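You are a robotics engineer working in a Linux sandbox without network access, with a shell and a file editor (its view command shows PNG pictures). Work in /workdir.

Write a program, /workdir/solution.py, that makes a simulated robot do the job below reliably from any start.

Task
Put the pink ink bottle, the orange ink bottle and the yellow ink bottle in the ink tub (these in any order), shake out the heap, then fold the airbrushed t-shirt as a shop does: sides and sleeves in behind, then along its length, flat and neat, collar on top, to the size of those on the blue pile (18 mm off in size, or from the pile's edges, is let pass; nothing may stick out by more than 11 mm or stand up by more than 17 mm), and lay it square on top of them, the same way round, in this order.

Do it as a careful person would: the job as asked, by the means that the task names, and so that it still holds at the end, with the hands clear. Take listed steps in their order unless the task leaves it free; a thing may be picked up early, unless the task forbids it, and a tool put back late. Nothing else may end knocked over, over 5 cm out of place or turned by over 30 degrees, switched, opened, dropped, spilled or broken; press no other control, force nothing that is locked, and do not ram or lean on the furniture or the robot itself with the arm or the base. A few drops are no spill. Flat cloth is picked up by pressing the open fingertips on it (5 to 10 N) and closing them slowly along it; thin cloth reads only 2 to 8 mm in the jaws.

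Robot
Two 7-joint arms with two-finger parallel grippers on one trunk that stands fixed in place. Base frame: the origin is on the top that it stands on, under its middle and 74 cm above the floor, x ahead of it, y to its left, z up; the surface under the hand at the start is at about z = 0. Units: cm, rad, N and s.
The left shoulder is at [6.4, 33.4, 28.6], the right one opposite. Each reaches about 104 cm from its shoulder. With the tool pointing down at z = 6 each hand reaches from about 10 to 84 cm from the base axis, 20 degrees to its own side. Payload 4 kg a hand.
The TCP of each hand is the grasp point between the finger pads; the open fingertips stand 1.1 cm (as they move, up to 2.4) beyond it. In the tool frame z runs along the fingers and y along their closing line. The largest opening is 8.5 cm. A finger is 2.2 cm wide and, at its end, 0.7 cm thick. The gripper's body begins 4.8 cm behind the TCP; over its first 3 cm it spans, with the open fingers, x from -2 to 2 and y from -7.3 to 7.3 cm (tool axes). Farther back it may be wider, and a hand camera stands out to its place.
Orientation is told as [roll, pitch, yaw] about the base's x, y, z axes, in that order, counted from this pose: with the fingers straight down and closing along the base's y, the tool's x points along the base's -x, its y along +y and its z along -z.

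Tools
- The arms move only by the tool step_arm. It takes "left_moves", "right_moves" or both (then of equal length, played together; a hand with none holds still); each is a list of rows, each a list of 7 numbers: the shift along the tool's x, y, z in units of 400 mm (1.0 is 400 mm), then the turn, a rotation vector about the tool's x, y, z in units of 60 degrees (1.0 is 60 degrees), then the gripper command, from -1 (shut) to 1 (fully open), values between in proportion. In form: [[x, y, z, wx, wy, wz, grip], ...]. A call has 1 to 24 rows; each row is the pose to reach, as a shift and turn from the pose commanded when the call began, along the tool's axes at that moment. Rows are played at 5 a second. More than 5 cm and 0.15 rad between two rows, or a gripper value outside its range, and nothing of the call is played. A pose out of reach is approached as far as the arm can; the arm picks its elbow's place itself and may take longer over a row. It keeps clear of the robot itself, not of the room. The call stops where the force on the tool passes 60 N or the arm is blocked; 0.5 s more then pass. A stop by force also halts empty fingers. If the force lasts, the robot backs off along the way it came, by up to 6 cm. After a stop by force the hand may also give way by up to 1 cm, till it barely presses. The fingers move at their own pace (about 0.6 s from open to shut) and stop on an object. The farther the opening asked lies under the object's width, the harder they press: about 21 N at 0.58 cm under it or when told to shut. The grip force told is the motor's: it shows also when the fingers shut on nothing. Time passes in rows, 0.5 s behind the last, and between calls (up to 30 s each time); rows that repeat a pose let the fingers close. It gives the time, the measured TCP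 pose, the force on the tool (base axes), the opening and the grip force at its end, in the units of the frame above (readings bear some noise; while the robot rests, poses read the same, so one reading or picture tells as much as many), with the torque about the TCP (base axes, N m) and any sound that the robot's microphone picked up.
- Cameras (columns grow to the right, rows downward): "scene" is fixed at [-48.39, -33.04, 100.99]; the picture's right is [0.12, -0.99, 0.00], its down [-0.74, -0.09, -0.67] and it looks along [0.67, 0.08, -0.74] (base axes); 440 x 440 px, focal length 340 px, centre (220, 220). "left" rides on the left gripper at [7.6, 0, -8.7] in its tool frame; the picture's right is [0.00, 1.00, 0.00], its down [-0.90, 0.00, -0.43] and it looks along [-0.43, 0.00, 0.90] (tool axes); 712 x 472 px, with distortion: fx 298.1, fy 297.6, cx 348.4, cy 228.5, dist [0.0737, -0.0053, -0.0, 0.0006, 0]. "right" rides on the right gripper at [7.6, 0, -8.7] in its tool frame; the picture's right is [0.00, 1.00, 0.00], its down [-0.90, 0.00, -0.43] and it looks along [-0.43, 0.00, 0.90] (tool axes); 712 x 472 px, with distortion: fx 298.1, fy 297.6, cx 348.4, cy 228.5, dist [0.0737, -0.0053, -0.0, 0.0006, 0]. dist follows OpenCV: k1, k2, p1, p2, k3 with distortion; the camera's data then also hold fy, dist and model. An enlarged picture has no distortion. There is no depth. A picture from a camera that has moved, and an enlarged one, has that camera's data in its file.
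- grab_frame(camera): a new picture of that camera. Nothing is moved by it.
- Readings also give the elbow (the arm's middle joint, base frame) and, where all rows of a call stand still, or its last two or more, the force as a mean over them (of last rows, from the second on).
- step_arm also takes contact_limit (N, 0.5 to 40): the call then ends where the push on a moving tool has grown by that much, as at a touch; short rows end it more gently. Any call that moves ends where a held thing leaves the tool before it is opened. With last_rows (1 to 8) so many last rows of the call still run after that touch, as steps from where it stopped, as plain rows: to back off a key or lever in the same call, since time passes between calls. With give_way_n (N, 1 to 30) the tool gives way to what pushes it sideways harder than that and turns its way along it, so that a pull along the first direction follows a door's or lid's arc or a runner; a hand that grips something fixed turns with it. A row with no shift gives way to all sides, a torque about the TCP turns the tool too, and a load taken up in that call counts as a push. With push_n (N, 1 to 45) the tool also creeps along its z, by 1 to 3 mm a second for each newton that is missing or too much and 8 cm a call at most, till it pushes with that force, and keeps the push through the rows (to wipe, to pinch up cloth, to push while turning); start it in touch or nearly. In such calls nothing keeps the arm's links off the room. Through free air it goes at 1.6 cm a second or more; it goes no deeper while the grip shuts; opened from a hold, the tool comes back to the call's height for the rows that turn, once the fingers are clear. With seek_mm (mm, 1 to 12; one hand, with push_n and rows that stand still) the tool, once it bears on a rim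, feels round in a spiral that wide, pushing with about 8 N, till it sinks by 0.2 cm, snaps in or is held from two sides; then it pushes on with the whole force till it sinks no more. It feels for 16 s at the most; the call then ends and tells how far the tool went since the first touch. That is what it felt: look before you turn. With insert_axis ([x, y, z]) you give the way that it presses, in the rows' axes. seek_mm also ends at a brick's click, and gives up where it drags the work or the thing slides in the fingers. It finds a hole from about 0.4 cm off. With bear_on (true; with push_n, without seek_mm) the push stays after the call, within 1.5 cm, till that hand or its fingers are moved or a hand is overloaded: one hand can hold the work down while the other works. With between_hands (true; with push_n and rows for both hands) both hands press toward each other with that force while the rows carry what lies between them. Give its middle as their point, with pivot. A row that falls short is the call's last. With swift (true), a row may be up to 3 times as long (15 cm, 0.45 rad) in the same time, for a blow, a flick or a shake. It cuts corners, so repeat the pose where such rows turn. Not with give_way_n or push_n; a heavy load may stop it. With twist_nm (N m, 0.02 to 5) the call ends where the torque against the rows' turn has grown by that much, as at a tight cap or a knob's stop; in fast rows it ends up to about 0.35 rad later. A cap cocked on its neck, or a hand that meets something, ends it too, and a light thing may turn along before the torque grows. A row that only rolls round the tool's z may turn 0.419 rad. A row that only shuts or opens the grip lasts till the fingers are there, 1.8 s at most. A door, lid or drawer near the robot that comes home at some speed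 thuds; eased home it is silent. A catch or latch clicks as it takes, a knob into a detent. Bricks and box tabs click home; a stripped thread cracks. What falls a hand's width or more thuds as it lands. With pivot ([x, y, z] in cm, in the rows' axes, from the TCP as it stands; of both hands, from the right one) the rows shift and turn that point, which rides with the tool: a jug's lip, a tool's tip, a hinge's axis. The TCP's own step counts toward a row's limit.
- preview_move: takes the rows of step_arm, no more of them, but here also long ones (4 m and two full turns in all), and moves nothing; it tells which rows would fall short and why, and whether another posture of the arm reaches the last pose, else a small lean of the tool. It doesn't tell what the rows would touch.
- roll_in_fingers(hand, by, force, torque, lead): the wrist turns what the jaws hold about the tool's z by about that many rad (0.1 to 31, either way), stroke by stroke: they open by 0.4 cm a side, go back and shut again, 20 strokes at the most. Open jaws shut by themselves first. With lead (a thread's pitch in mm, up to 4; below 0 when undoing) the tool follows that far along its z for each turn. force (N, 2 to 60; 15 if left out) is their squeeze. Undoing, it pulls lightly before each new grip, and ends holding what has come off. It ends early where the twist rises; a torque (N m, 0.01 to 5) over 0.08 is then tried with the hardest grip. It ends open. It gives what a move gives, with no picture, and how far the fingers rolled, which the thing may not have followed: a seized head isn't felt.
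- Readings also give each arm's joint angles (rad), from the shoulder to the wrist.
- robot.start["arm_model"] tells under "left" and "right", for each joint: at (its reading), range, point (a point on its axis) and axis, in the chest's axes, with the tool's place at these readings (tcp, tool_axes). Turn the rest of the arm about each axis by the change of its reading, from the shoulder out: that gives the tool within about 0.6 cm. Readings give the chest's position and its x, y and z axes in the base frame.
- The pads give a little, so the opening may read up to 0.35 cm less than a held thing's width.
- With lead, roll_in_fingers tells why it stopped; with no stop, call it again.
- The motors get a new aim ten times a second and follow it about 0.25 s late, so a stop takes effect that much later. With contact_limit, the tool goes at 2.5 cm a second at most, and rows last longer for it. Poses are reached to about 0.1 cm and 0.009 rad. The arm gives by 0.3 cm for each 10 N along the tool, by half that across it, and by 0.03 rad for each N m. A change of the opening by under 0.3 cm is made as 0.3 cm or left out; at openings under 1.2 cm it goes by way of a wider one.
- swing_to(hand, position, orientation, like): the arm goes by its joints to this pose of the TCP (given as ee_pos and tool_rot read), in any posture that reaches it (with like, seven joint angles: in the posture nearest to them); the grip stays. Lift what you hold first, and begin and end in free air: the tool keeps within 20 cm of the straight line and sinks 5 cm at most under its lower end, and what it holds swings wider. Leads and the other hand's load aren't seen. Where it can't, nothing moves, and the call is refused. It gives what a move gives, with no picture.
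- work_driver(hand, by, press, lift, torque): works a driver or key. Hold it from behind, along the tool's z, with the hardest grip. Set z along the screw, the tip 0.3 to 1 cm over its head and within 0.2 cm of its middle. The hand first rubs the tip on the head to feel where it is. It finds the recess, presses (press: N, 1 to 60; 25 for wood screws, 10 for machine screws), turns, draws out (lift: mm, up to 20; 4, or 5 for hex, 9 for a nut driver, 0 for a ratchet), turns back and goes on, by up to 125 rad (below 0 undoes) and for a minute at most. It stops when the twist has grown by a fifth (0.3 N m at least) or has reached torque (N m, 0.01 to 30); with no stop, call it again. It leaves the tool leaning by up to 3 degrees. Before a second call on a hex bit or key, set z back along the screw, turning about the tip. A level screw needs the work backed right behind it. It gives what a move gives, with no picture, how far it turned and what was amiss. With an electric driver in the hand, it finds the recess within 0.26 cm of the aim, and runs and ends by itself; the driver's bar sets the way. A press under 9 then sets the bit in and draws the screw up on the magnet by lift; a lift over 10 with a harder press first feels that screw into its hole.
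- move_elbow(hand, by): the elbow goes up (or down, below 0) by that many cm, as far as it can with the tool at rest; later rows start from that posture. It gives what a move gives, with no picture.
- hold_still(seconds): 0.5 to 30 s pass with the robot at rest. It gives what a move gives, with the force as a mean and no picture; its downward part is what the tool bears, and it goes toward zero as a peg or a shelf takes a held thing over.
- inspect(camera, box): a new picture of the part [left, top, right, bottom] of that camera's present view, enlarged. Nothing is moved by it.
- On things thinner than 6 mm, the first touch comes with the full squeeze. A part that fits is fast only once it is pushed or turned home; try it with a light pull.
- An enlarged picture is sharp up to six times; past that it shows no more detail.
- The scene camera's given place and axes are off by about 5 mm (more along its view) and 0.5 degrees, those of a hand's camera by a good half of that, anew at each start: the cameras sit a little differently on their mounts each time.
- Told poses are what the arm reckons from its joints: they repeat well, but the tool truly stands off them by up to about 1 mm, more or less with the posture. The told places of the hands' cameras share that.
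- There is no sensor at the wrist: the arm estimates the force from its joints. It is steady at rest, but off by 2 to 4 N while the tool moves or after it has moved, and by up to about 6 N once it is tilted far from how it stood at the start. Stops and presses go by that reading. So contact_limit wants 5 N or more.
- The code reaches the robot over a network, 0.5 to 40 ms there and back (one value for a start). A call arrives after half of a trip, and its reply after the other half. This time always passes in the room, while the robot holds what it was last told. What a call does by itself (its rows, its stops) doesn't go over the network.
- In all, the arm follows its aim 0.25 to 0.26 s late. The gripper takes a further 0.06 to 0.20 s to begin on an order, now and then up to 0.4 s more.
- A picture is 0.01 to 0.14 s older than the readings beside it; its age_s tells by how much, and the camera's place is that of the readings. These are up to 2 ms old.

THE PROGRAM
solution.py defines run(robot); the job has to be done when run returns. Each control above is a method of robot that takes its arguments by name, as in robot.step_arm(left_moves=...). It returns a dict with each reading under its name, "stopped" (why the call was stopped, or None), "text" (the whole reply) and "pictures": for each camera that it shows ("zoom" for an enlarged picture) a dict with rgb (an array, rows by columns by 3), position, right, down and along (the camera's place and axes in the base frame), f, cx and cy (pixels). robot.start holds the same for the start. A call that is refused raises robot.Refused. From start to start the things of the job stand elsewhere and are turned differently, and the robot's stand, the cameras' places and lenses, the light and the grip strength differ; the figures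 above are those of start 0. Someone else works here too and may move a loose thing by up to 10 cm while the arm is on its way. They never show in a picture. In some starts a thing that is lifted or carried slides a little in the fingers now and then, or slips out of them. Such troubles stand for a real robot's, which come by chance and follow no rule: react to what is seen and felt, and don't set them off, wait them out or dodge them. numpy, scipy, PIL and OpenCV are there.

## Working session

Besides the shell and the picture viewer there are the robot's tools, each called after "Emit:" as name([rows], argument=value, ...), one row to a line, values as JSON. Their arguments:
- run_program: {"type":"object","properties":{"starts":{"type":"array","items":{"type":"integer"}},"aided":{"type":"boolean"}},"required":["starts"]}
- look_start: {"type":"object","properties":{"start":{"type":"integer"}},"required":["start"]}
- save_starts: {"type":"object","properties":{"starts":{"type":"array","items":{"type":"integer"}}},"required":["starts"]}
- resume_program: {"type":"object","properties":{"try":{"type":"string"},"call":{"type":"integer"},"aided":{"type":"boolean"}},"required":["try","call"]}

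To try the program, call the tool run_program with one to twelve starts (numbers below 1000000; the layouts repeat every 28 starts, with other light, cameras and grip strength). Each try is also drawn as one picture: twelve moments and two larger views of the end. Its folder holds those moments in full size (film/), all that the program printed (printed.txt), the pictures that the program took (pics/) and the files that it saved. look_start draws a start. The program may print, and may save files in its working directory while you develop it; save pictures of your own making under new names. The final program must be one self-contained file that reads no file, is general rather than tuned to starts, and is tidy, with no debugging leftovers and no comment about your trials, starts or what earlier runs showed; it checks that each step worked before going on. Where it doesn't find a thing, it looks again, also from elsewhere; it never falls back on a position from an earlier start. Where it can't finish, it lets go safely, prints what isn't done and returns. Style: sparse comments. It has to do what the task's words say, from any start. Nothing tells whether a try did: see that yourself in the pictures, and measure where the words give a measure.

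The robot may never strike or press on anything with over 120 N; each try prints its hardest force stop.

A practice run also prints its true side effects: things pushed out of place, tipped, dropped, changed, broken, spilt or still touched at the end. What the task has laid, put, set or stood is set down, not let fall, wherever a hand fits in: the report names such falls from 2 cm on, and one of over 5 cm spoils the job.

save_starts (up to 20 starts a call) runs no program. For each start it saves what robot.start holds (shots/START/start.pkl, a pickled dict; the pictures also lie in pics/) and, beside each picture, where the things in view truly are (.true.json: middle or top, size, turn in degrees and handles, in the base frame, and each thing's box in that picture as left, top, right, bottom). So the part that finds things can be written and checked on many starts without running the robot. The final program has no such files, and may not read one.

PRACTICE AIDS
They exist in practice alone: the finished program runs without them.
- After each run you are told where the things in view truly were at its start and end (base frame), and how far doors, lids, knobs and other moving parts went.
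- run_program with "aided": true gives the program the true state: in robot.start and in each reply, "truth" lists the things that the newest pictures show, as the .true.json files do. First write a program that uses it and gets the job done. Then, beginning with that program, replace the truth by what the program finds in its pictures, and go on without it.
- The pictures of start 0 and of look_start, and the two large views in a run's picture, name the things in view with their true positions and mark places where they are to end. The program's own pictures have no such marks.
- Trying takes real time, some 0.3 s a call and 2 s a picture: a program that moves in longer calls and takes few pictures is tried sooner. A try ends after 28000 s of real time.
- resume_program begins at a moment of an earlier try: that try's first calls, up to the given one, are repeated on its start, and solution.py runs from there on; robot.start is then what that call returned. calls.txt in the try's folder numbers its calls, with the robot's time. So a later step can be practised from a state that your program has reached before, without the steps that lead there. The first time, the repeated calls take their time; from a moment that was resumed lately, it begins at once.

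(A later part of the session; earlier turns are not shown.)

```bash
cd /workdir; cat src/p4_things.py src/p5_shirt.py
```

```text
# ---------------------------------------------------------------- the things on the bench

TUB_SIZE, TUB_HEIGHT = np.array([15., 13.]), 4.5
PILE_SIZE, PILE_HEIGHT = np.array([23., 21.]), 4.1  # the size only starts the search
BOTTLE_RADIUS, BOTTLE_HEIGHT = 1.8, 9.9


def standing(xy):
    return Block([*xy, 0], [0, 0], BOTTLE_HEIGHT + .4, BOTTLE_RADIUS)


def find_tub(room, views, near):
    grid = Grid(near, 16, .3)
    evidence = np.minimum(*(Mosaic(grid, views, z)(lambda view: 1. * view.grey() - view.bench()) for z in (.3, TUB_HEIGHT)))
    evidence[room.bench.distance(grid.xy) > 0] = 0
    tub, match = fit_rectangle(grid, evidence, TUB_SIZE, TUB_HEIGHT)
    return tub if match > .4 else None


def find_pile(views, near, height=PILE_HEIGHT):
    """The top shirt of the pile, its frame pointing from the print to the collar, and how clearly it was seen."""
    grid = Grid(near, 24, .25)
    mosaic = Mosaic(grid, views, height - 1.4)
    cloth = mosaic(lambda view: np.maximum(view.shirt(), ~view.bench() & (view.light < 4.2)))
    pile, match = fit_rectangle(grid, (2 * cloth - 1) * mosaic.seen, PILE_SIZE, height + .2, True)
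    printed = (mosaic(View.inked) > .5) & (pile.distance(grid.xy) < 0)
    if grid.area(printed) < 25:
        return pile, 0.
    quarters = np.round(wrap(angle(pile.xy - grid.xy[printed].mean(0)) - pile.frame[2]) / (np.pi / 2))
    pile.frame[2] += quarters * np.pi / 2
    pile.size = pile.size[::-1] if quarters % 2 else pile.size
    return pile, match


def find_things(room, views):
    """Enters the pile, the heap, the tub and the rags in the room; returns what was not found."""
    grid = Grid(room.bench.corners(), 2, .5)
    mosaic, on_bench = Mosaic(grid, views, 2.), room.bench.distance(grid.xy) < 1
    blue = grid.opened((mosaic(View.shirt_blue) > .7) & on_bench, 1.)
    inked = (mosaic(View.inked) > .5) & on_bench
    shirts = []
    for part in grid.parts(grid.opened(blue | inked, 2.5), 70):
        if grid.area(part & blue) > 100:
            shirts.append(part)
        else:
            whole = ndimage.binary_dilation(part, iterations=12, mask=inked)
            room.things[f'rag {len(room.things)}'] = Lump(grid.outline(whole), 5.5)
    piles = [find_pile(views, grid.xy[part].mean(0)) for part in shirts]
    if piles and max(match for _, match in piles) > .4:
        room.things['pile'] = max(piles, key=lambda found: found[1])[0]
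        heaps = [part for part in shirts if room.things['pile'].distance(grid.xy[part].mean(0)) > 0]
        if heaps:
            room.things['heap'] = Lump(grid.outline(heaps[0]), 9.)
    grey = np.minimum(mosaic(View.grey), 1 - 4 * mosaic(View.bench)) > .5
    for part in grid.parts(grid.opened(grey & (room.bench.distance(grid.xy) < -3), 2.), 50):
        tub = find_tub(room, views, grid.xy[part].mean(0))
        if tub:
            room.things['tub'] = tub
            break
    spot_bottles(room, views, INKS)
    return [name for name in ('pile', 'heap', 'tub', *INKS) if name not in room.things]


def ink_spot(room, view, ink):
    """The pixel in the middle of a bottle's coloured body, or None."""
    _, _, stats, pixels = cv2.connectedComponentsWithStats(view.inked(ink).astype(np.uint8))
    coloured = [thing for name, thing in room.things.items() if name.startswith(('pile', 'heap', 'rag'))]
    for i in 1 + np.argsort(-stats[1:, 4])[:8]:
        point, low = at_height(view.ground(pixels[i], 5.), 5.), view.ground(pixels[i], 3.)
        area = stats[i, 4] * (norm(point - view.position) / view.focal[0]) ** 2
        around = point + np.array([[1.5, 0, 0], [-1.5, 0, 0], [0, 1.5, 0], [0, -1.5, 0]])
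        if (2.5 < area < 28 and view.sees(around).all() and room.bench.distance(point) < 0
                and all(thing.distance(low) > 1.5 for thing in coloured)):
            return pixels[i]
    return None


def spot_bottles(room, views, inks):
    """Enters each bottle, as standing, where its best view shows it; returns the inks that were seen."""
    seen = []
    for ink in inks:
        places, quality = [], []
        for view in views:
            pixel = ink_spot(room, view, ink)
            if pixel is not None:
                xy = view.ground(pixel, 5.)
                places.append(xy + .5 * unit(xy - view.position[:2]))
                quality.append(view.ray(pixel)[2] ** 4 * 20 / view.position[2])
        if places:
            votes = (norm(np.array(places)[:, None] - places) < 4).sum(1)
            room.things[ink] = standing(places[np.argmax(votes + quality)])
            seen.append(ink)
    return seen


def look_round(rig):
    """Maps the bench and everything on it."""
    views = [rig.view(camera, rig.robot.start['pictures'][camera]) for camera in ('scene', *HANDS)]
    rig.room = Room(*find_bench(views))
    rig.unwind()
    views += [rig.view(hand) for hand in HANDS]
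    for thorough in (.55, .9, 1.3):
        rig.survey(views, thorough)
        rig.room, rig.posts = Room(*find_bench(views)), {}
        missing = find_things(rig.room, views)
        if not missing:
            return
    raise Failed('not found: ' + ', '.join(missing))


# ---------------------------------------------------------------- the bottles

TUB_SPOTS = np.array([[-3.4, -2.4], [3.4, -2.4], [0., 2.6]])
BOTTLE_LEANS = np.array([-.785, -.6, -.45, -.3, -.15, 0., .15, .3, .45, .6, .785, .95])
BOTTLE_HOLD, HOVER = 7., 13.


def rate_holds(room, hand, options, ignore):
    margin = np.minimum(room.margin(hand, options, ignore=ignore), room.margin(hand, changed(options, (0, 0, HOVER))))
    return np.minimum(margin, 4) + 4 * np.minimum(margin - 1, 0) - .3 * np.abs(options[..., 3] - azimuth(hand, options))


def upright_holds(room, hand, xy, z, opening, ignore):
    """For each lean of the hand, the score and the state of its best hold on a bottle that stands at xy."""
    yaw = azimuth(hand, xy) + np.arange(-2.6, 2.61, .13)
    options = state(xy, z, yaw, BOTTLE_LEANS[:, None, None] * heading(yaw), opening)
    score = rate_holds(room, hand, options, ignore)
    return score.max(1), options[np.arange(len(options)), score.argmax(1)]


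def bottle_holds(room, hand, ink):
    """As upright_holds; a lying bottle is taken aslant, so that the opposite slant stands it up."""
    bottle = room.things[ink]
    if bottle.height > BOTTLE_HEIGHT:
        return upright_holds(room, hand, bottle.xy, BOTTLE_HOLD, 6., (ink,))
    az = azimuth(hand, bottle.xy)
    yaw = az + wrap(bottle.frame[2] + np.pi * (BOTTLE_LEANS < 0) - az)
    options = state(to_world(bottle.frame, [1., 0.]), 2.55, yaw, -.785 * heading(bottle.frame[2]), 6.)
    return rate_holds(room, hand, options, (ink,)) - 99 * (np.abs(BOTTLE_LEANS) != .785), options


def plan_bottle(room, inks, spots):
    """The bottle to move next, the hand, the spot in the tub, and the states that take it and set it down."""
    options = []
    for hand in HANDS:
        puts = {spot: upright_holds(room, hand, to_world(room.things['tub'].frame, TUB_SPOTS[spot]), BOTTLE_HOLD + .4, 5., ())
                for spot in spots}
        for ink in inks:
            ease, takes = bottle_holds(room, hand, ink)
            for spot, (put_ease, put) in puts.items():
                score = ease + put_ease - 2 * np.abs(BOTTLE_LEANS)
                best = score.argmax()
                options.append((score[best], ink, hand, spot, takes[best], put[best], best))
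    score, *plan = max(options, key=lambda option: option[0])
    if score < -12:
        raise Failed('no hand can move the bottles')
    return plan


def find_bottle(rig, ink, near):
    """Looks for a bottle from two sides, which tells whether it stands or lies."""
    room, sightings, posts = rig.room, [], []
    for reach in (10, 10, 22, 40, 40):
        points = at_height(near + reach * product([-1, 0, 1], [-1, 0, 1]), 3.)
        view = rig.look(points[room.bench.distance(points) < 3], avoid=posts, apart=28.)
        posts.append(view.post)
        pixel = ink_spot(room, view, ink)
        if pixel is not None:
            sightings.append((view, pixel))
            near = view.ground(pixel, 4.)
        if len(sightings) == 2:
            break
    else:
        raise Failed(f'the {ink} bottle is not in sight')
    views = [view for view, _ in sightings]
    spread = [norm(np.subtract(*(view.ground(pixel, z) for view, pixel in sightings))) for z in (2.6, 6.2)]
    if spread[1] < spread[0]:
        spot_bottles(room, views, [ink])
        return
    body = np.mean([view.ground(pixel, 2.6) for view, pixel in sightings], 0)
    turns = np.arange(72) * np.pi / 36
    inside, outside = product(np.arange(-5.4, 3.3, .6), [-1.2, 0, 1.2]), product(np.arange(-5.4, 5.6, 1.), [-2.5, 2.5])
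    frames = at_height(np.broadcast_to(body, (72, 2)), turns)[:, None]
    score = sum(sign * view.sample(view.bench(), at_height(to_world(frames, local), BOTTLE_RADIUS)).mean(1)
                for view in views for sign, local in ((-1, inside), (1, np.vstack([outside, [[5., 0]] * 6]))))
    turn = angle((np.exp(20 * (score - score.max()))[:, None] * heading(turns)).sum(0))
    room.things[ink] = Block([*body - heading(turn), turn], [BOTTLE_HEIGHT - 2, 1.6], 2 * BOTTLE_RADIUS, 1.)


def find_tub_again(rig, view=None):
    """Updates the tub's place, with the bottles in it; returns how far it has moved."""
    room = rig.room
    old = room.things['tub']
    tub = view and find_tub(room, [view], old.xy)
    if not tub or norm(tub.xy - old.xy) > 2:
        around = at_height(old.xy + 14 * product([-1, 0, 1], [-1, 0, 1]), 2.)
        hands = [hand for hand in HANDS if rig.aim[hand][6] > 3]
        tub = find_tub(room, [rig.look(around, hands), rig.view('scene'), *([view] if view else [])], old.xy)
    if not tub:
        raise Failed('the tub is not in sight')
    tub.frame[2] = old.frame[2] + wrap(2 * (tub.frame[2] - old.frame[2])) / 2
    for ink in INKS:
        if ink in room.things and old.distance(room.things[ink].xy) < 0:
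            room.things[ink] = standing(to_world(tub.frame, to_local(old.frame, room.things[ink].xy)))
    room.things['tub'] = tub
    return norm(tub.corners() - old.corners()).max()


def take_bottle(rig, ink, hand, take):
    """Picks a bottle up; False if things are not where they were."""
    room = rig.room
    rig.travel(hand, changed(take, (0, 0, HOVER), opening=OPEN), floor=18.)
    before = {name: room.things[name] for name in INKS}
    if before[ink].height > BOTTLE_HEIGHT:
        seen = spot_bottles(room, [rig.view(hand)], [name for name in INKS if before[name].height > BOTTLE_HEIGHT])
        if ink not in seen:
            find_bottle(rig, ink, before[ink].xy)
        if ink not in seen or any(norm(room.things[name].xy - before[name].xy) > 2 for name in seen):
            return False
        take = changed(take, room.things[ink].xy - take[:2])
    rig.settle(hand)
    stopped = rig.play(rig.script(hand).to({hand: [changed(take, (0, 0, 7)), take]}, 3.))
    if not stopped:
        rig.play(rig.script(hand).by(opening=0.).wait(3))
    if stopped or abs(rig.width(hand) - 2 * BOTTLE_RADIUS) > .5:
        raise Failed(f'the {ink} bottle was missed')
    return True


def set_bottle(rig, ink, hand, spot, lean):
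    """Carries the held bottle over the tub and stands it on its spot."""
    room = rig.room
    for _ in range(3):
        xy = to_world(room.things['tub'].frame, TUB_SPOTS[spot])
        put = upright_holds(room, hand, xy, BOTTLE_HOLD + .4, 5., ())[1][lean]
        rig.travel(hand, changed(put, (0, 0, HOVER), opening=0.), floor=BOTTLE_HOLD + HOVER)
        view = rig.view(hand)
        view.hiders = np.vstack([view.hiders, [[*changed(rig.aim[hand], (0, 0, z))[:3], 2.3] for z in (-6, -4, -2, 0, 2)]])
        if find_tub_again(rig, view) < 1.5 and norm(rig.aim[hand][:2] - xy) < 1:
            break
    put[:2] = to_world(room.things['tub'].frame, TUB_SPOTS[spot])
    rig.settle(hand)
    rig.play(rig.script(hand).to({hand: [changed(put, (0, 0, 9), opening=0.), changed(put, (0, 0, 2.5), opening=0.)]}))
    rig.play(rig.script(hand).by(z=put[2] - 1.8, step=.4), contact_limit=6)
    rig.play(rig.script(hand).by(opening=5.).wait(2).by((0, 0, HOVER)).by(opening=OPEN).wait(2))
    room.things[ink] = standing(put[:2])
    if not spot_bottles(room, [rig.view(hand)], [ink]) or room.things['tub'].distance(room.things[ink].xy) > -1:
        raise Failed(f'the {ink} bottle is not in the tub')


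def tidy_bottles(rig):
    room = rig.room
    for _ in range(14):
        tub = room.things['tub']
        inks = [ink for ink in INKS if tub.distance(room.things[ink].xy) > -1]
        if not inks:
            return
        gaps = np.min([room.things[ink].distance(to_world(tub.frame, TUB_SPOTS)) for ink in INKS], 0)
        ink, hand, spot, take, _, lean = plan_bottle(room, inks, np.argsort(-gaps)[:len(inks)])
        try:
            if take_bottle(rig, ink, hand, take):
                del room.things[ink]
                rig.play(rig.script(hand).by(z=BOTTLE_HOLD + HOVER + .4))
                set_bottle(rig, ink, hand, spot, lean)
        except Failed as trouble:
            print('Looking for the bottle again:', trouble)
            near = rig.aim[hand][:2].copy() if isinstance(trouble, Slipped) or ink not in room.things else room.things[ink].xy
            rig.let_go(hand, BOTTLE_HOLD)
            room.things[ink] = standing(near)
            find_bottle(rig, ink, near)
    raise Failed('the bottles are not all in the tub')

# ---------------------------------------------------------------- seeing the shirt

# The open shirt: x runs from the hem to the collar. This is its left half.
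HALF_SHIRT = np.array([[0., 0.], [0., 16.3], [29.8, 16.5], [28.3, 20.7], [37., 26.8], [45.5, 15.], [49.3, 6.9], [50.5, 5.8], [49.2, 0.]])
HEM_CORNER, SLEEVE_TIP, SHOULDER_SEAM = HALF_SHIRT[[1, 4, 5]]
PRINT_AT, PRINT_RADIUS = np.array([29., 0.]), 9.


def resampled(polygon, step):
    closed = np.vstack([polygon, polygon[:1]])
    along = np.r_[0, np.cumsum(norm(np.diff(closed, axis=0)))]
    steps = np.arange(0, along[-1], step)
    return np.column_stack([np.interp(steps, along, closed[:, i]) for i in (0, 1)])


class Shape:
    """A region of a grid, with its outline (anticlockwise, a point each cm) and the distance from that."""

    def __init__(self, grid, mask):
        self.grid, self.mask, self.area = grid, mask, grid.area(mask)
        self.field = ndimage.gaussian_filter(grid.depth(mask), .7)
        self.slope = np.gradient(ndimage.gaussian_filter(self.field, .6 / grid.cell), grid.cell)
        outline = ndimage.gaussian_filter1d(grid.outline(mask), 1.5, axis=0, mode='wrap')
        self.outline = resampled(outline if (perp(outline) * np.roll(outline, -1, 0)).sum() > 0 else outline[::-1], 1.)

    def depth(self, xy):
        return self.grid.sample(self.field, xy, -20.)

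    def inward(self, xy):
        return unit(np.stack([self.grid.sample(slope, xy) for slope in self.slope], -1))

    def edge(self, start, direction, reach=9.):
        """Where a ray from inside leaves the region, or None."""
        ray = start + np.arange(0, reach, .1)[:, None] * direction
        outside = self.depth(ray) < 0
        return ray[outside.argmax()] if outside.any() and not outside[0] else None


def pattern():
    polygon = np.vstack([HALF_SHIRT, HALF_SHIRT[-2:0:-1] * [1, -1]])
    grid = Grid(polygon, 15, .25)
    corners = np.round((polygon - grid.origin) / grid.cell)[:, ::-1].astype(np.int32)
    return Shape(grid, cv2.fillPoly(np.zeros(grid.xy.shape[:2], np.uint8), [corners], 1) > 0)


PATTERN = pattern()


class Match:
    """A pose of the open shirt's pattern, and which points of its outline the seen outline bears out."""

    def __init__(self, shirt, frame):
        self.frame = frame = np.array(frame)
        normals = PATTERN.inward(PATTERN.outline)
        for tolerance in (1.6, 1.3, 1., 1., .8, .8, .8):
            points, turned = to_world(frame, PATTERN.outline), to_world([0, 0, frame[2]], normals)
            depth, inward = shirt.depth(points), shirt.inward(points)
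            self.fits = np.exp(-.5 * (depth / tolerance) ** 2) * ((inward * turned).sum(1) > .8) * (np.abs(depth) < 2 * tolerance)
            slope = np.column_stack([inward, (inward * perp(points - frame[:2])).sum(1)]) * self.fits[:, None]
            frame -= np.linalg.solve(slope.T @ slope + np.diag([.3, .3, 100.]), slope.T @ (depth * self.fits))
        self.stray = 4. * (PATTERN.depth(to_local(frame, shirt.samples)) < -1.2).sum()
        self.score = self.fits.sum() - .12 * self.stray
        self.print_seen = (norm(to_local(frame, shirt.printed) - PRINT_AT) < PRINT_RADIUS + 3).sum() * shirt.grid.cell ** 2

    def near(self, point, radius):
        """The share of the outline round a point of the pattern that fits."""
        return self.fits[norm(PATTERN.outline - point) < radius].mean()


class Shirt(Shape):
    """The shirt as seen from above."""

    def __init__(self, room, views, near, z=.5):
        grid = Grid(near, 32, .3)
        blocks = [thing for name, thing in room.things.items() if name not in (*HANDS, 'mast')]
        mosaic = Mosaic(grid, views, z, blocks)
        cloth, blue = mosaic(View.shirt), mosaic(View.shirt_blue) > .7
        inset = -room.bench.distance(grid.xy)
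        cloth = grid.opened(grid.closed((cloth > np.where(inset > 1, .42, .7)) & (inset > -4), .6), .6)
        parts = sorted(grid.parts(cloth, 25), key=lambda part: -(part & blue).sum())
        if not parts or grid.area(parts[0] & blue) < 20:
            raise Failed('the shirt is not in sight')
        super().__init__(grid, ndimage.binary_fill_holes(parts[0]))
        self.printed = grid.xy[grid.opened(mosaic(View.inked) > .5, .6) & self.mask]
        spots = product(*(np.arange(low, high, 2.) for low, high in zip(self.outline.min(0), self.outline.max(0))))
        self.samples = spots[self.depth(spots) > 0]
        self.views = views

    def unseen_rim(self, room):
        """Points next to the shirt that the hands' cameras have not seen."""
        rim = self.outline - 1.5 * self.inward(self.outline)
        rim = at_height(rim[room.free(rim) > 2.5], .5)
        return rim[~np.any([view.sees(rim) for view in self.views if view.hand], 0)]

    def tips(self):
        """The corners of the outline: (point, inward direction, share of a disc round it that is cloth)."""
        disc = product(np.arange(-4.5, 4.6, .5), np.arange(-4.5, 4.6, .5))
        disc = disc[norm(disc) < 4.6]
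        inside = self.depth(self.outline[:, None] + disc) > 0
        share = inside.mean(1)
        corner = (share == ndimage.minimum_filter1d(share, 9, mode='wrap')) & (share < .41)
        return [(self.outline[i], unit(disc[inside[i]].mean(0)), share[i]) for i in np.flatnonzero(corner)]

    def match(self):
        """The pose of the open shirt that explains most of the outline."""
        chords = []
        for outline, step in ((self.outline, 2), (PATTERN.outline, 1)):
            a, b = outline[::step], np.roll(outline, -12, 0)[::step]
            chords.append(((a + b) / 2, angle(b - a), norm(b - a)))
        (middle, turn, length), (own_middle, own_turn, own_length) = chords
        i, j = np.nonzero(np.abs(length[:, None] - own_length) < 1.)
        turn = turn[i] - own_turn[j]
        frames = at_height(to_world(at_height(middle[i], turn), -own_middle[j]), turn)
        score = 3 * np.exp(-.5 * (self.depth(to_world(frames[:, None], PATTERN.outline[::3])) / 1.2) ** 2).sum(1)
        frames, score = frames[np.argsort(-score)[:900]], np.sort(score)[::-1][:900]
        score = score - .12 * 16 * (PATTERN.depth(to_local(frames[:, None], self.samples[::4])) < -2).sum(1)
        matches = []
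        for _ in range(20):
            best = frames[score.argmax()]
            matches.append(Match(self, best))
            score[(norm(to_world(frames, PRINT_AT) - to_world(best, PRINT_AT)) < 2.5) & (np.abs(wrap(frames[:, 2] - best[2])) < .12)] = -1e3
        return max(matches, key=lambda match: match.score + .1 * min(match.print_seen, 150))


def see_shirt(rig, near):
    """Looks at the shirt where it should be, then round about, then all over the bench."""
    room, views = rig.room, []
    near = near[room.bench.distance(near) < 4]
    for search in range(3):
        if search == 0 and len(near):
            views.append(rig.look(at_height(near, 0.)))
        else:
            rig.survey(views, .5 * search)
            near = room.bench.corners()
        try:
            shirt = Shirt(room, views + [rig.view('scene')], near)
            break
        except Failed:
            shirt = None
    if shirt is None:
        raise Failed('the shirt is not in sight')
    for _ in range(3):
        rim = shirt.unseen_rim(room)
        if len(rim) < 2:
            break
        around = (shirt.outline - 2 * shirt.inward(shirt.outline))[::8]
        beyond = rim[:, :2] - 5 * shirt.inward(rim)
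        points = np.vstack([around, beyond[np.linspace(0, len(rim) - 1, len(around)).astype(int)]])
        views.append(rig.look(at_height(points, 0.), avoid=[view.post for view in views]))
        shirt = Shirt(room, views + shirt.views[-1:], shirt.outline)
    return shirt
```

```bash
cd /workdir; cat src/p6_plan.py
```

```text
# ---------------------------------------------------------------- planning what the hands do with cloth

class Reach:
    """Rasters of the free part of the bench and of how easily each hand gets to a place at some heights."""
    HEIGHTS = (3., 30., 55., 72.)

    def __init__(self, room):
        self.room, self.grid = room, Grid(room.bench.corners(), 18, 3.)
        self.ease, self.fine = {}, Grid(room.bench.corners(), 18, 1.)
        self.space = room.free(self.fine.xy)
        posts = [room.things[name].distance(self.fine.xy) for name in (*HANDS, 'mast')]
        self.headroom = np.min(posts + [room.wall_gap(self.fine.xy), 7 - room.bench.distance(self.fine.xy)], 0) - 2
        spots = to_world(room.bench.frame, product(*(np.arange(-half, half, 2.) for half in room.bench.size / 2)))
        spots = spots[room.free(spots) > 1]
        self.frames = np.concatenate([at_height(spots, room.bench.frame[2] + turn) for turn in np.arange(36) * np.pi / 18])
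        near = room.bench.distance(self.grid.xy) < 18
        for hand in HANDS:
            az = azimuth(hand, self.grid.xy[near])
            for z in self.HEIGHTS:
                leans = np.arange(-.3, .76, .15) if z < 10 else np.arange(0, 1.6, .25)
                options = state(self.grid.xy[near], z, az, leans[:, None, None] * heading(az), 4.)
                ease = np.minimum(room.margin(hand, options), 8.) - (z < 10) * 7 * np.abs(leans)[:, None]
                self.ease[hand, z] = np.full(near.shape, -30.)
                self.ease[hand, z][near] = ease.max(0)

    def free(self, xy):
        return self.fine.sample(self.space, xy, -20.)

    def tall(self, xy):
        """The room for cloth to hang here."""
        return self.fine.sample(self.headroom, xy, -20.)

    def of(self, hand, xy, z=3.):
        level = min(self.HEIGHTS, key=lambda height: abs(height - z))
        return self.grid.sample(self.ease[hand, level], xy, -30.)

    def of_pair(self, a, b):
        """The ease of taking two points at once, with the better choice of hands."""
        return np.maximum(*(np.minimum(np.minimum(self.of('left', p), self.of('right', q)), uncrossed(p, q))
                            for p, q in ((a, b), (b, a))))


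def uncrossed(left, right):
    """Positive where the hands can stand at these two points without the arms crossing."""
    left, right = np.asarray(left)[..., :2], np.asarray(right)[..., :2]
    gaps = []
    for hand, own, foreign in (('left', left, right), ('right', right, left)):
        arm = own - SHOULDER[hand][:2]
        t = np.clip(((foreign - SHOULDER[hand][:2]) * arm).sum(-1) / (arm ** 2).sum(-1), 0, 1)
        side = (unit(perp(arm)) * (foreign - own)).sum(-1) * (1 if hand == 'right' else -1)
        gaps.append(norm(SHOULDER[hand][:2] + t[..., None] * arm - foreign) * np.where((side < 0) & (t < 1), -1, 1))
    return np.minimum(*gaps) - 12


def pinches(room, hand, xy, closing, slack=.3, opening=4., z=0., ignore=()):
    """States that put both fingertips on the point, closing about along a direction: (score, state), best first."""
    found = []
    for flip in (0., np.pi):
        turn, lean = product(np.linspace(-slack, slack, 7), np.arange(-.75, .76, .075)).T
        az = azimuth(hand, xy)
        yaw = az + wrap(closing + np.pi / 2 + flip - az) + turn
        leans = lean[:, None] * heading(yaw)
        tip = tip_length(opening)
        options = state(xy - tip * np.sinc(lean / np.pi)[:, None] * leans,
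                        z + tip * np.cos(lean) + .9 * np.abs(np.sin(lean)), yaw, leans, opening)
        margin = np.minimum(room.margin(hand, options, ignore=ignore), room.margin(hand, changed(options, (0, 0, 9))))
        score = np.minimum(margin, 6) + 3 * np.minimum(margin - 1, 0) - 7 * np.abs(lean) - 2.5 * np.abs(turn) - .5 * np.abs(yaw - az)
        best = score.argmax()
        if margin[best] > 0:
            found.append((score[best], options[best]))
    return sorted(found, key=lambda option: -option[0])


def grips(room, points, closings, slack, opening, hands=HANDS, z=0., ignore=()):
    """Ways to pinch one point or two: (score, {hand: state}), the hands in the order of the points."""
    def ways(hand, i):
        return pinches(room, hand, points[i], closings[i], slack, opening, z, ignore)

    if len(points) == 1:
        return [(score, {hand: s}) for hand in hands for score, s in ways(hand, 0)]
    found = []
    for first in HANDS:
        if uncrossed(*(points if first == 'left' else points[::-1])) > -6:
            for (one, a), (two, b) in itertools.product(ways(first, 0), ways(OTHER[first], 1)):
                gap = arm_gap(posture(first, a)[1], posture(OTHER[first], b)[1])
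                if gap > 0:
                    found.append((.5 * (min(one, two) + (one + two) / 2) + min(gap - 3, 0), {first: a, OTHER[first]: b}))
    return found


def with_leans(room, keys, fixed):
    """The hands' keys with leans that keep them clear of the room and of each other."""
    other = None
    for hand in keys:
        keys[hand] = fit_leans(room, hand, keys[hand], fixed, other)[0]
        other = posture(hand, keys[hand])[1]
    return keys


def middle(states):
    return np.mean([s[..., :2] for s in states.values()], 0)


def spread_to(states, span):
    """Two hands' states, moved along the line between them to that distance."""
    centre = middle(states)
    return {hand: changed(s, centre + span / 2 * unit(s[:2] - centre) - s[:2]) for hand, s in states.items()}


class Lay:
    """Lifting held cloth, carrying it and drawing it down along a frame's x; the hands end about its origin.

    drop is how far the cloth hangs down, run how far the hands go while they sink, level the height of the place,
    and turn how far the hold is turned on the way (None: as suits the arm)."""

    def __init__(self, starts, frame, turn, drop, run, level=0.):
        self.starts, self.frame, self.turn = starts, frame, turn
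        self.drop, self.run, self.level = drop, run, level
        self.carry, self.score, self.widest = None, -np.inf, None

    def carry_keys(self, room, bulge):
        """The keys up to where the cloth hangs ready, and the hanging cloth's gap from the robot and the bench's edge."""
        here, ready = middle(self.starts), to_world(self.frame, [-self.run, 0.])
        halfway = (here + ready) / 2
        via = halfway + bulge * unit(halfway - np.mean([SHOULDER[hand][:2] for hand in self.starts], 0))
        t = np.array([0, 0, 0, .1, .32, .55, .78, 1])[:, None]
        path, keys = (1 - t) ** 2 * here + 2 * t * (1 - t) * via + t * t * ready, {}
        for hand, start in self.starts.items():
            keys[hand] = k = np.repeat(changed(start, opening=0.)[None], len(t), 0)
            if self.turn is None:
                k[:, :2] = path
                k[:, 3] = azimuth(hand, path) + (1 - .7 * t[:, 0]) * (start[3] - azimuth(hand, start))
            else:
                k[:, :2] = to_world(at_height(path, t[:, 0] * self.turn), start[:2] - here)
                k[:, 3] += t[:, 0] * self.turn
        ends = [k[2:, :2] for k in keys.values()]
        sheet = np.linspace(ends[0], ends[-1], 7)
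        sheet = np.linspace(sheet[:, :-1], sheet[:, 1:], 3)
        below = [thing.height for thing in room.things.values() if thing.height < 12 and thing.distance(sheet).min() < 10]
        height = min(self.drop + 2.5 + max(below + [self.level]), 76.)
        for k in keys.values():
            k[1:, 2] = np.maximum(k[0, 2], [k[0, 2] + 6, .5 * height, .92 * height] + [height] * 4)
        tall = min(room.things[name].distance(sheet).min() for name in (*HANDS, 'mast'))
        return keys, min(tall - 6, room.wall_gap(sheet).min() - 4, 3 - room.bench.distance(sheet).max(), 0) - .4 * len(below)

    def descent_keys(self, room, ready):
        drop = self.drop
        back = np.minimum(self.run, [self.run, .74 * drop + 2, .44 * drop + 2, .14 * drop + 2, 1.5, 0.])
        z = self.level + np.array([drop + 1.5, .8 * drop + 1, .5 * drop + 1, .15 * drop + 2, 3.4, 3.])
        path, keys = to_world(self.frame, product(-back, [0.])), {}
        for hand, s in ready.items():
            keys[hand] = k = np.repeat(s[None], len(z) + 1, 0)
            k[1:, :3] = at_height(path + s[:2] - middle(ready), z)
            if self.turn is None:
                k[:, 3] += azimuth(hand, k) - azimuth(hand, s)
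        return with_leans(room, keys, (0,))

    def work_out(self, rig, span=None):
        """Finds the best way, and scores it: 0 if nothing is tight."""
        room, alone = rig.room, len(self.starts) == 1
        for bulge in (0, 16, 32, -16):
            keys, clear = self.carry_keys(room, bulge)
            if clear < -9 or clear - .01 * abs(bulge) < self.score:
                continue
            keys = with_leans(room, keys, (0, 1))
            margin = rig.margin(subdivide(keys), alone=alone).min()
            score = clear - .01 * abs(bulge) + 1.5 * min(margin - 2, 0)
            if margin > -.3 and score > self.score:
                self.carry, self.score = keys, score
        if self.carry is not None:
            ready = {hand: k[-1] for hand, k in self.carry.items()}
            keys = self.descent_keys(room, spread_to(ready, span) if span else ready)
            margin = rig.margin(subdivide(keys), alone=alone).min()
            self.score += 1.5 * min(margin - 2, 0) - 3 * max(norm(k[-1, 4:6]) for k in keys.values()) if margin > -.3 else -np.inf
            self.rows = subdivide({hand: np.vstack([self.carry[hand], keys[hand]]) for hand in keys})
        return self.score


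def places(room, reach, footprint, run):
    """The frames where a footprint (rows x, y, give) fits on the bench, and how well."""
    points = np.column_stack([np.maximum(footprint[:, 0], -run), footprint[:, 1]])
    frames, space = reach.frames, np.full(len(reach.frames), 4.)
    for i in np.argsort(-norm(points)):
        space = np.minimum(space, reach.free(to_world(frames, points[i])) + footprint[i, 2])
        frames, space = frames[space > -2.5], space[space > -2.5]
    return frames, space + 2 * np.minimum(space - 1, 0)


def plan_lay(rig, reach, holds, drop, footprint, span=0., sides=(1,), later=(), tries=24):
    """Chooses a hold, a place for the cloth and the way there.

    The footprint is given in the lay's frame with the first hand of a hold at +y; side -1 is its mirror image.
    later: what has to be pinched next, each as (points, closing direction, slack, hands) in the same frame."""
    room, options = rig.room, []
    if not holds:
        raise Failed('the shirt is out of reach')
    for side, (run, cost) in itertools.product(sides, ((drop + 3, 0.), (.76 * drop, 3.5))):
        frames, base = places(room, reach, footprint * [1, side, 1], run)
        if not len(frames):
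            continue
        for points, _, _, hands in later:
            spots = [to_world(frames, np.multiply(point, [1, side])) for point in points]
            ease = reach.of_pair(*spots) if len(spots) == 2 else np.max([reach.of(hand, spots[0]) for hand in hands], 0)
            base = base + np.minimum(ease, 5) - 5 + np.minimum(ease - 1, 0)
        back = heading(frames[:, 2])
        for hold_score, starts in holds:
            ends = {hand: to_world(frames, [0, sign * side * span / 2]) for hand, sign in zip(starts, (1, -1))}
            ease = np.min([reach.of(hand, xy - share * run * back, z) for hand, xy in ends.items()
                           for share, z in ((0, 3), (.55, .5 * drop), (1, drop + 6))], 0)
            hanging = np.linspace(*[*ends.values(), *ends.values()][:2], 5) - run * back
            ease = np.minimum(ease, reach.tall(hanging).min(0))
            turn = np.zeros(len(frames))
            if len(starts) == 2:
                ease = np.min([ease] + [uncrossed(ends['left'] - s * back, ends['right'] - s * back) for s in (0, run)], 0)
                turn = (wrap(angle(ends['left'] - ends['right']) - np.pi / 2)
                        - wrap(angle(starts['left'][:2] - starts['right'][:2]) - np.pi / 2))
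                for hand in starts:
                    ease = np.minimum(ease, 10 * (2.7 - np.abs(starts[hand][3] + turn - azimuth(hand, ends[hand]))))
            score = hold_score + base - cost + np.minimum(ease, 5) + 2 * np.minimum(ease - 2, 0) - .7 * np.abs(turn)
            score -= .025 * norm(frames[:, :2] - run * back - middle(starts))
            for _ in range(6):
                i = score.argmax()
                options.append((score[i], side, Lay(starts, frames[i], turn[i] if span else None, drop, run)))
                score[(norm(frames[:, :2] - frames[i, :2]) < 5) & (np.abs(wrap(frames[:, 2] - frames[i, 2])) < .2)] = -1e3
    best = None
    for score, side, lay in sorted(options, key=lambda option: -option[0])[:tries]:
        if score < (best.score + 1 if best else -40):
            break
        for points, closing, slack, hands in later:
            if slack < 1:
                spots = to_world(lay.frame, np.multiply(points, [1, side]))
                ways = grips(room, spots, [lay.frame[2] + side * closing] * 2, slack, 4., hands)
                score += .6 * (max([way[0] for way in ways], default=-40) - 6)
        if score > (best.score if best else -40):
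            lay.score = score + lay.work_out(rig, span)
            if lay.score > (best.score if best else -40):
                best = lay
    if best is None:
        raise Failed('no place to lay the shirt')
    return best
```

```bash
cd /workdir; cat src/p7_cloth.py
```

```text
# ---------------------------------------------------------------- handling the shirt

LONGEST_CHORD = 55.
LINE = np.array([[x, side * y, give] for x, y, give in ((2, 3, 0), (-12, 7, 0), (-25, 10, 1), (-38, 11, 1), (-50, 9, 1), (-56, 3, 2))
                 for side in (-1, 0, 1)], float)
V = dict(opening=4., fold_opening=4., hold='tip', sweep=1.5, direct=False, half='one', press=.25)


def lay_frame(a, b):
    """The frame of a lay that holds these two points of the pattern's left half, in the pattern's frame."""
    return np.array([*(a + b) / 2, angle(a - b) - np.pi / 2])


def footprint_of(frame):
    """The part of the pattern that trails behind such a frame; the far sleeve may lie less freely."""
    points = np.vstack([PATTERN.outline[::6], HALF_SHIRT, HALF_SHIRT * [1, -1], product([10, 25, 40], [-8, 0, 8])])
    local = to_local(frame, points)
    return np.column_stack([np.minimum(local[:, 0], 1.), local[:, 1], np.where(points[:, 1] < -18, 4., 0.)])


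class Folder:
    """Shakes the shirt out, folds it and lays it on the pile."""

    def __init__(self, rig):
        self.rig, self.room = rig, rig.room
        heap = self.room.things.pop('heap')
        self.reach = Reach(self.room)
        self.rng = np.random.default_rng()
        self.pile_hand = max(HANDS, key=lambda hand: self.reach.of(hand, self.room.things['pile'].corners()).min())
        self.width = self.room.things['pile'].size[1] + .4
        self.extra_press = 0.
        self.look(heap.xy + 17 * heading(np.arange(12) * np.pi / 6))

    def look(self, near):
        self.shirt = see_shirt(self.rig, np.asarray(near))
        self.match = self.shirt.match()

    def approach(self, starts):
        """Brings the hands over their pinches."""
        rig = self.rig
        hovers = {hand: changed(s, (0, 0, 9)) for hand, s in starts.items()}
        for hand in [*starts, *starts]:
            if np.abs(rig.aim[hand] - hovers[hand]).max() > .6:
                rig.travel(hand, hovers[hand])
                rig.settle(hand)
        if max(np.abs(rig.aim[hand] - hovers[hand]).max() for hand in starts) > 1:
            raise Failed('the arms are in each other\'s way')

    def still_there(self, hand):
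        """Whether the hand's camera shows the shirt as it was last seen."""
        grid = Grid([self.rig.aim[hand][:2]], 8, .4)
        view = self.rig.view(hand)
        view.hiders = np.vstack([view.hiders, [[*changed(self.rig.aim[hand], (0, 0, z))[:3], 3.5] for z in (0, 3)]])
        mosaic = Mosaic(grid, [view], 1., [thing for name, thing in self.room.things.items() if thing.height < 12])
        depth = self.shirt.depth(grid.xy)
        clear = mosaic.seen & (np.abs(depth) > 1.5) & (self.room.bench.distance(grid.xy) < -1)
        wrong = clear & np.where(depth > 0, mosaic(View.bench) > .5, mosaic(View.shirt_blue) > .7)
        return grid.area(wrong) < 10

    def pinch(self, starts, toward=(0., 0.), feel=False):
        """Presses the fingertips on the cloth and closes them along it; the finger on the side 'toward' stays put."""
        rig, press = self.rig, V['press'] + self.extra_press
        opening = next(iter(starts.values()))[6]
        above = {hand: changed(s, (0, 0, 1.2 if feel else .6)) for hand, s in starts.items()}
        if rig.play(rig.script(*starts).to(above, 3.5)):
            raise Failed('something is in the way of the fingers')
        if feel:
            rig.play(rig.script(*starts).wait(4), push_n=7)
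            starts = {hand: changed(s, z=max(s[2], rig.aim[hand][2] - .15)) for hand, s in starts.items()}
        script = rig.script(*starts).to({hand: changed(s, (0, 0, -press)) for hand, s in starts.items()}, .5).wait(1)
        for gap in np.linspace(opening, 0, 8)[1:]:
            shift = (*np.multiply(toward, (opening - gap) / 2), tip_length(gap) - tip_length(opening) - press)
            script.to({hand: changed(s, shift, opening=gap) for hand, s in starts.items()})
        rig.play(script.wait(2))
        rig.play(rig.script(*starts).by((0, 0, 1.5)))
        if min(rig.width(hand) for hand in starts) < .12:
            self.extra_press = min(self.extra_press + .15, .45)
            raise Failed('the pinch missed')
        self.extra_press = 0.

    def release(self, hands, onward=(0., 0.)):
        """Opens the hands; with a direction, the rear finger stays put and then strokes the crease over."""
        script = self.rig.script(*hands)
        for _ in range(3):
            script.to({hand: changed(s, np.multiply(onward, .75), opening=s[6] + 1.5) for hand, s in script.last.items()})
        script.wait(1).by((*np.multiply(onward, V['sweep']), .3), step=.8)
        self.rig.play(script.by((0, 0, 9)).by(opening=OPEN))

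    def stretch(self, lay, span):
        """Draws the hands apart till the cloth between them is taut, to that span at the most."""
        rig = self.rig
        now = {hand: rig.aim[hand] for hand in lay.starts}
        least = norm(np.subtract(*now.values())[:2])
        for width in np.arange(span, least + 1, -2.):
            wide = spread_to(now, width)
            if min(rig.margin(subdivide(keys)).min() for keys in
                   ({hand: [now[hand], wide[hand]] for hand in now}, lay.descent_keys(self.room, wide))) > -.3:
                if rig.play(rig.script(*now).to(wide, .5), contact_limit=V.get('taut', 5.)):
                    taut = {hand: rig.aim[hand] for hand in now}
                    rig.play(rig.script(*now).to(spread_to(taut, norm(np.subtract(*taut.values())[:2]) - 1.)))
                return

    def shake(self, hands):
        script = self.rig.script(*hands)
        for _ in range(2):
            script.by((0, 0, -9), step=14).wait(1).by((0, 0, 9), step=14).wait(1)
        if self.rig.margin(script, alone=len(hands) == 1).min() > -.3:
            self.rig.play(script, swift=True)

    def clear_way(self, lay):
        """Takes an idle arm out of the way of a lay and of the cloth that hangs in it."""
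        if len(lay.starts) == 1:
            (hand, rows), = lay.rows.items()
            cloth = np.concatenate([changed(rows[::3], (0, 0, -share * lay.drop))[:, :3] for share in (.3, .6, .9)])
            self.rig.make_room(OTHER[hand], rows, cloth)
            if self.rig.margin(lay.rows).min() < -.5:
                raise Failed('the arms are in each other\'s way')

    def take(self, lay, feel=False):
        self.approach(lay.starts)
        self.clear_way(lay)
        if not self.still_there(next(iter(lay.starts))):
            raise Failed('the shirt has been moved')
        self.pinch(lay.starts, feel=feel)

    def lay_down(self, lay, shake=True, span=None, crease=False):
        rig, hands = self.rig, list(lay.starts)
        rig.glide(rig.script(*hands).to({hand: keys[1:] for hand, keys in lay.carry.items()}))
        if span:
            self.stretch(lay, span)
        if shake:
            self.shake(hands)
        self.hanging()
        keys = lay.descent_keys(self.room, {hand: rig.aim[hand] for hand in hands})
        rig.glide(rig.script(*hands).to({hand: k[1:] for hand, k in keys.items()}))
        self.release(hands, heading(lay.frame[2]) * crease)

    def hanging(self):
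        pass

    def plan_line(self, holds, drop=58.):
        return plan_lay(self.rig, self.reach, holds, drop, LINE * [drop / 58, 1, 1], later=[([[0, 0], [8 - drop, 0]], 0, 2, HANDS)])

    def recover(self):
        """After a mishap: lays down what is still held, frees the hands and finds the shirt again."""
        rig = self.rig
        holding = [hand for hand in HANDS if rig.aim[hand][6] < 1 and rig.width(hand) > .12]
        near = [self.shirt.outline[::6]] + [rig.aim[hand][:2] + 15 * heading(np.arange(6)) for hand in HANDS if rig.aim[hand][6] < 1]
        for hand in HANDS:
            if hand not in holding and rig.aim[hand][6] < OPEN:
                rig.let_go(hand)
        if len(holding) == 1 and rig.aim[holding[0]][2] > 12:
            try:
                lay = self.plan_line([(0., {holding[0]: rig.aim[holding[0]]})])
                self.clear_way(lay)
                self.lay_down(lay, shake=False)
                near, holding = [to_world(lay.frame, LINE[:, :2])], []
            except Failed:
                pass
        if len(holding) == 2:
            rig.play(rig.script(*HANDS).by(z=min(rig.aim['left'][2], rig.aim['right'][2], 12.)))
        for hand in holding:
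            rig.let_go(hand)
        self.look(np.vstack(near))

    # ---- shaking out

    def corner_holds(self, tips, inset=2.):
        points = [point + inset * inward for point, inward, _ in tips]
        if min(self.room.free(point) for point in points) < .5:
            return []
        return grips(self.room, points, [angle(inward) + np.pi / 2 for _, inward, _ in tips], .8, V['opening'])

    def line_lay(self, tips, thin_tries):
        """Hangs the shirt from one corner, if possible a single layer, and draws it out in a line."""
        tried = 0
        for i, tip in enumerate(tips):
            try:
                lay = self.plan_line(self.corner_holds([tip]), 58. if self.shirt.area > 400 else 52.)
            except Failed:
                continue
            self.take(lay, feel=True)
            (hand,), tried = lay.starts, tried + 1
            self.note('thin?', tip[0], self.rig.width(hand))
            if self.rig.width(hand) > .55 and tried < thin_tries and i < len(tips) - 1:
                self.release([hand])
                continue
            self.lay_down(lay)
            self.look(to_world(lay.frame, LINE[:, :2] * 1.1))
            return [lay.frame[:2]]
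        raise Failed('no corner of the shirt can be taken')

    def plan_chord(self, tips):
        slack = norm(tips[0][0] - tips[1][0]) - 3
        span = min(slack + 6, LONGEST_CHORD)
        drop, half = 38. if span > 48 else 46., span / 2 + 2
        footprint = np.array([[x, side * y, give] for x, y, give in ((1, half, 0), (1, half / 2, 0), (-.3 * drop, .8 * half, 1), (-.6 * drop, 17, 1), (-.9 * drop, 9, 3))
                              for side in (-1, 0, 1)])
        later = [([[0, side * half], [-32, -side * 6]], 0, 2, HANDS) for side in (-1, 1)]
        lay = plan_lay(self.rig, self.reach, self.corner_holds(tips), drop, footprint, span, (1, -1), later)
        return lay, footprint, min(slack + 16, LONGEST_CHORD)

    def plan_side(self, side):
        """A lay by the hem corner and the sleeve of a side that the pattern has told, ending print up."""
        match, corners = self.match, self.shirt.tips()
        face_up = match.print_seen > 6
        tips = []
        for point, within in ((HEM_CORNER, 9.), (SLEEVE_TIP, 3.5)):
            place = to_world(match.frame, point * [1, side])
            tips.append(min(corners, key=lambda tip: norm(tip[0] - place) + 15 * tip[2]))
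            if norm(tips[-1][0] - place) > within:
                tips[-1] = None
        a, b = HEM_CORNER + [1.4, -1.4], SLEEVE_TIP + [-.2, -2.]
        if (tips[1] is None or V['hold'] == 'shoulder' and face_up) and match.near(SHOULDER_SEAM * [1, side], 5) > .5:
            b = SHOULDER_SEAM + [-2., -1.]
            tips[1] = to_world(match.frame, SHOULDER_SEAM * [1, side]), heading(match.frame[2] - side * 2.68), .5
        if tips[0] is None or tips[1] is None:
            raise Failed('that side does not show')
        frame = lay_frame(a, b)
        footprint = footprint_of(frame)
        later = [(to_local(frame, self.fold_line(1)), np.pi / 2 - frame[2], .25, HANDS)]
        lay = plan_lay(self.rig, self.reach, self.corner_holds(tips), -footprint[:, 0].min(), footprint, norm(a - b),
                       (side if face_up else -side,), later)
        lay.score += 4 * sum(match.near(point * [1, side], 6) for point in (HEM_CORNER, SLEEVE_TIP))
        return lay, footprint, norm(a - b) + .5

    def two_hand_lay(self, plans):
        """Carries out the best of the lays that can be planned; returns where the hands let go."""
        options = []
        for plan, argument in plans:
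            try:
                options.append(plan(argument))
            except Failed as trouble:
                self.note('unplanned', plan.__name__, trouble)
        if not options:
            return None
        lay, footprint, span = max(options, key=lambda option: option[0].score)
        self.note('lay', plans[0][0].__name__, lay.score, lay.frame, lay.run, lay.drop, span, lay.starts)
        self.take(lay, feel=self.shirt.area < 1300)
        self.lay_down(lay, span=span)
        ends = [self.rig.aim[hand][:2].copy() for hand in lay.starts]
        self.look(to_world(lay.frame, np.vstack([footprint[:, :2], footprint[:, :2] * [1, -1]]) * 1.05 + [2, 0]))
        return ends

    def is_open(self):
        return self.match.score > 85 and self.match.print_seen > 140 and self.shirt.area > .8 * PATTERN.area

    def unfold_step(self, held, history):
        """One more lay toward the open shirt; held is where the hands last let go. Returns its kind and the new held."""
        tips = self.shirt.tips()
        near = [min(tips, key=lambda tip: norm(tip[0] - end) + 15 * tip[2]) for end in held]
        if self.match.score > 55 and history[-3:] != ['side'] * 3:
            ends = self.two_hand_lay([(self.plan_side, side) for side in (1, -1)])
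            if ends:
                return 'side', ends
        if len(held) == 2 and self.shirt.area > 650 and history[-3:] != ['chord'] * 3:
            across = perp(unit(held[0] - held[1]))
            apex = max(tips, key=lambda tip: abs((tip[0] - held[0]) @ across) - 20 * tip[2])
            if abs((apex[0] - held[0]) @ across) > 16:
                ends = self.two_hand_lay([(self.plan_chord, [tip, apex]) for tip in near if norm(tip[0] - apex[0]) > 24])
                if ends:
                    return 'chord', ends
        if len(held) == 1:
            tips.sort(key=lambda tip: 25 * tip[2] - norm(tip[0] - held[0]))
            if norm(tips[0][0] - near[0][0]) > 43 and (V['direct'] or history[-2:] == ['line'] * 2):
                ends = self.two_hand_lay([(self.plan_chord, [near[0], tips[0]])])
                if ends:
                    return 'chord', ends
        else:
            tips.sort(key=lambda tip: tip[2] + .2 * self.rng.random())
        return 'line', self.line_lay(tips, 3 if self.shirt.area > 400 else 1)

    def shake_out(self):
        held, history = [], []
        while not self.is_open():
            self.tick()
            try:
                kind, held = self.unfold_step(held, history)
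                history.append(kind)
                self.note('did', kind)
            except Failed as trouble:
                self.note('trouble', trouble)
                self.recover()
                held = held if 'missed' in str(trouble) else []

    # ---- folding

    def fold_line(self, side):
        y = side * (self.width / 2 + .2)
        return np.array([[2.2, y], [45., y]])

    def fold_holds(self, line):
        """Holds on the two ends of a line, each just inside the shirt's edge."""
        along = unit(line[1] - line[0])
        ends = [self.shirt.edge(point - 5 * way, way, 12) for point, way in zip(line, (-along, along))]
        if ends[0] is None or ends[1] is None:
            raise Failed('the shirt is out of shape')
        points = [ends[0] + 2. * along, ends[1] - 2.4 * along]
        self.note('fold points', points)
        return grips(self.room, points, [angle(along) + np.pi / 2] * 2, .2, V['fold_opening'])

    def plan_first_fold(self, side):
        line, far = self.fold_line(1), self.fold_line(-1)
        frame = lay_frame(*line)
        footprint = footprint_of(frame)
        later = [(to_local(frame, far), 0., .2, HANDS), (to_local(frame, far + [0, 15]), 0., 2, HANDS),
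                 (to_local(frame, [[25., 0.]]), np.pi / 2, .1, [self.pile_hand])]
        holds = self.fold_holds(to_world(self.match.frame, self.fold_line(side)))
        span = norm(np.subtract(*holds[0][1].values())[:2]) if holds else 0.
        lay = plan_lay(self.rig, self.reach, holds, 38., footprint, span, (side,), later)
        lay.score += 8 * sum(self.match.near(point * [1, side], 9) for point in (HEM_CORNER, SHOULDER_SEAM))
        return lay, footprint

    def first_fold(self):
        """Lifts the shirt by one fold line and lays it again, with that side and sleeve under it."""
        options = []
        for side in (1, -1):
            try:
                options.append(self.plan_first_fold(side))
            except Failed as trouble:
                self.note('unplanned fold', trouble)
        if not options:
            raise Failed('the shirt cannot be folded where it lies')
        lay, footprint = max(options, key=lambda option: option[0].score)
        self.note('fold1', lay.score, lay.frame, lay.run, lay.starts)
        self.take(lay)
        self.lay_down(lay, shake=V.get('shake1', False), span=V.get('span1'), crease=True)
        self.look(to_world(lay.frame, np.vstack([footprint[:, :2], footprint[:, :2] * [1, -1]]) * 1.05 + [3, 0]))
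        return 1 if perp(heading(self.match.frame[2])) @ heading(lay.frame[2]) > 0 else -1

    def edge_line(self, side):
        """The straight line y = a x + b, in the pattern's frame, along the shirt's long edge on that side."""
        frame = self.match.frame
        edge = [self.shirt.edge(to_world(frame, [x, 0.]), side * perp(heading(frame[2])), 20) for x in np.arange(3, 45, 1.5)]
        edge = to_local(frame, [point for point in edge if point is not None])
        return np.polyfit(*edge.T, 1), edge

    def second_fold(self, folded):
        """Lifts the other fold line in over the shirt, and tucks its side and sleeve under on the way back."""
        rig = self.rig
        (slope, offset), _ = self.edge_line(folded)
        line = [[x, slope * x + offset - folded * (self.width + .4)] for x in (2.2, 45.)]
        line = to_world(self.match.frame, line)
        inward = folded * perp(unit(line[1] - line[0]))
        rest = V['fold_opening'] / 2
        path = [(rest, 4), (rest + 1.5, 7), (8, 12.5), (16, 18.5), *V.get('down', [(11.5, 15.5), (7, 10.5), (rest + 1.5, 5)]), (rest + .3, 3.)]
        options = []
        for score, starts in self.fold_holds(line):
            keys = {hand: [s] + [changed(s, step * inward, z, 0.) for step, z in path] for hand, s in starts.items()}
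            keys = with_leans(self.room, keys, (0, 1, -1))
            options.append((score + 2 * min(rig.margin(subdivide(keys)).min() - 2, 0), starts, keys))
        if not options:
            raise Failed('the second fold is out of reach')
        score, starts, keys = max(options, key=lambda option: option[0])
        self.note('fold2', score, slope, offset, starts)
        self.approach(starts)
        self.pinch(starts, inward)
        rig.glide(rig.script(*starts).to({hand: k[1:5] for hand, k in keys.items()}, 3.))
        self.hanging()
        rig.glide(rig.script(*starts).to({hand: k[5:] for hand, k in keys.items()}, 2.))
        self.release(starts, -inward)
        frame = self.match.frame
        self.look(to_world(frame, product([-3, 25, 53], [-14, 14])))
        return frame

    def strip_frame(self, frame):
        """The middle line of the folded strip: the frame at its hem, and its length."""
        self.match.frame = frame
        (slope, offset) = np.mean([self.edge_line(side)[0] for side in (1, -1)], 0)
        frame = np.array([*to_world(frame, [0, offset]), frame[2] + np.arctan(slope)])
        local = to_local(frame, self.shirt.outline)
        inner = local[np.abs(local[:, 1]) < 8]
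        hem, collar = np.median(inner[inner[:, 0] < 25, 0]), np.percentile(inner[inner[:, 0] > 25, 0], 85)
        return np.array([*to_world(frame, [hem, 0]), frame[2]]), collar - hem

    def see_pile(self):
        pile = self.room.things['pile']
        for _ in range(2):
            around = at_height(to_world(pile.frame, 15 * product([-1, 0, 1], [-1, 0, 1])), 3.)
            found, match = find_pile([self.rig.look(around, [self.pile_hand])], pile.xy)
            moved, pile = norm(found.xy - pile.xy), found
            if match > .5 and moved < 3:
                self.room.things['pile'] = pile
                return pile
        raise Failed('the pile is not in sight')

    def plan_move(self, point, drag, frame, level, drop):
        """A one-hand lay of the shirt, held by a crease at the point that leads in the direction drag."""
        options = []
        for score, starts in grips(self.room, [point], [drag], .1, V['fold_opening'], [self.pile_hand]):
            (hand, s), = starts.items()
            turn = azimuth(hand, frame) + wrap(s[3] + frame[2] - drag - azimuth(hand, frame)) - s[3]
            lay = Lay(starts, frame, turn, drop, drop + V.get('run', 3), level)
            lay.score = score + lay.work_out(self.rig) - .5 * abs(turn)
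            options.append(lay)
        if not options or max(lay.score for lay in options) < -40:
            raise Failed('the shirt cannot be brought to the pile')
        return max(options, key=lambda lay: lay.score)

    def onto_pile(self, frame):
        """Takes the strip by its middle and draws it down on the pile, the hem half under the collar half."""
        frame, length = self.strip_frame(frame)
        pile = self.see_pile()
        self.note('strip', frame, length, pile.frame, pile.size)
        place = np.array([*to_world(pile.frame, [V['fold_opening'] / 2 - pile.size[0] / 2, 0.]), pile.frame[2] + np.pi])
        lay = self.plan_move(to_world(frame, [length / 2 - .3, 0.]), frame[2] + np.pi, place, PILE_HEIGHT + .3, length / 2)
        self.note('move', lay.score, lay.frame, lay.turn, lay.starts)
        self.take(lay)
        self.lay_down(lay, shake=False, crease=True)
        around = at_height(to_world(pile.frame, 15 * product([-1, 0, 1], [-1, 0, 1])), 3.)
        return self.rig.look(around, [self.pile_hand])
```

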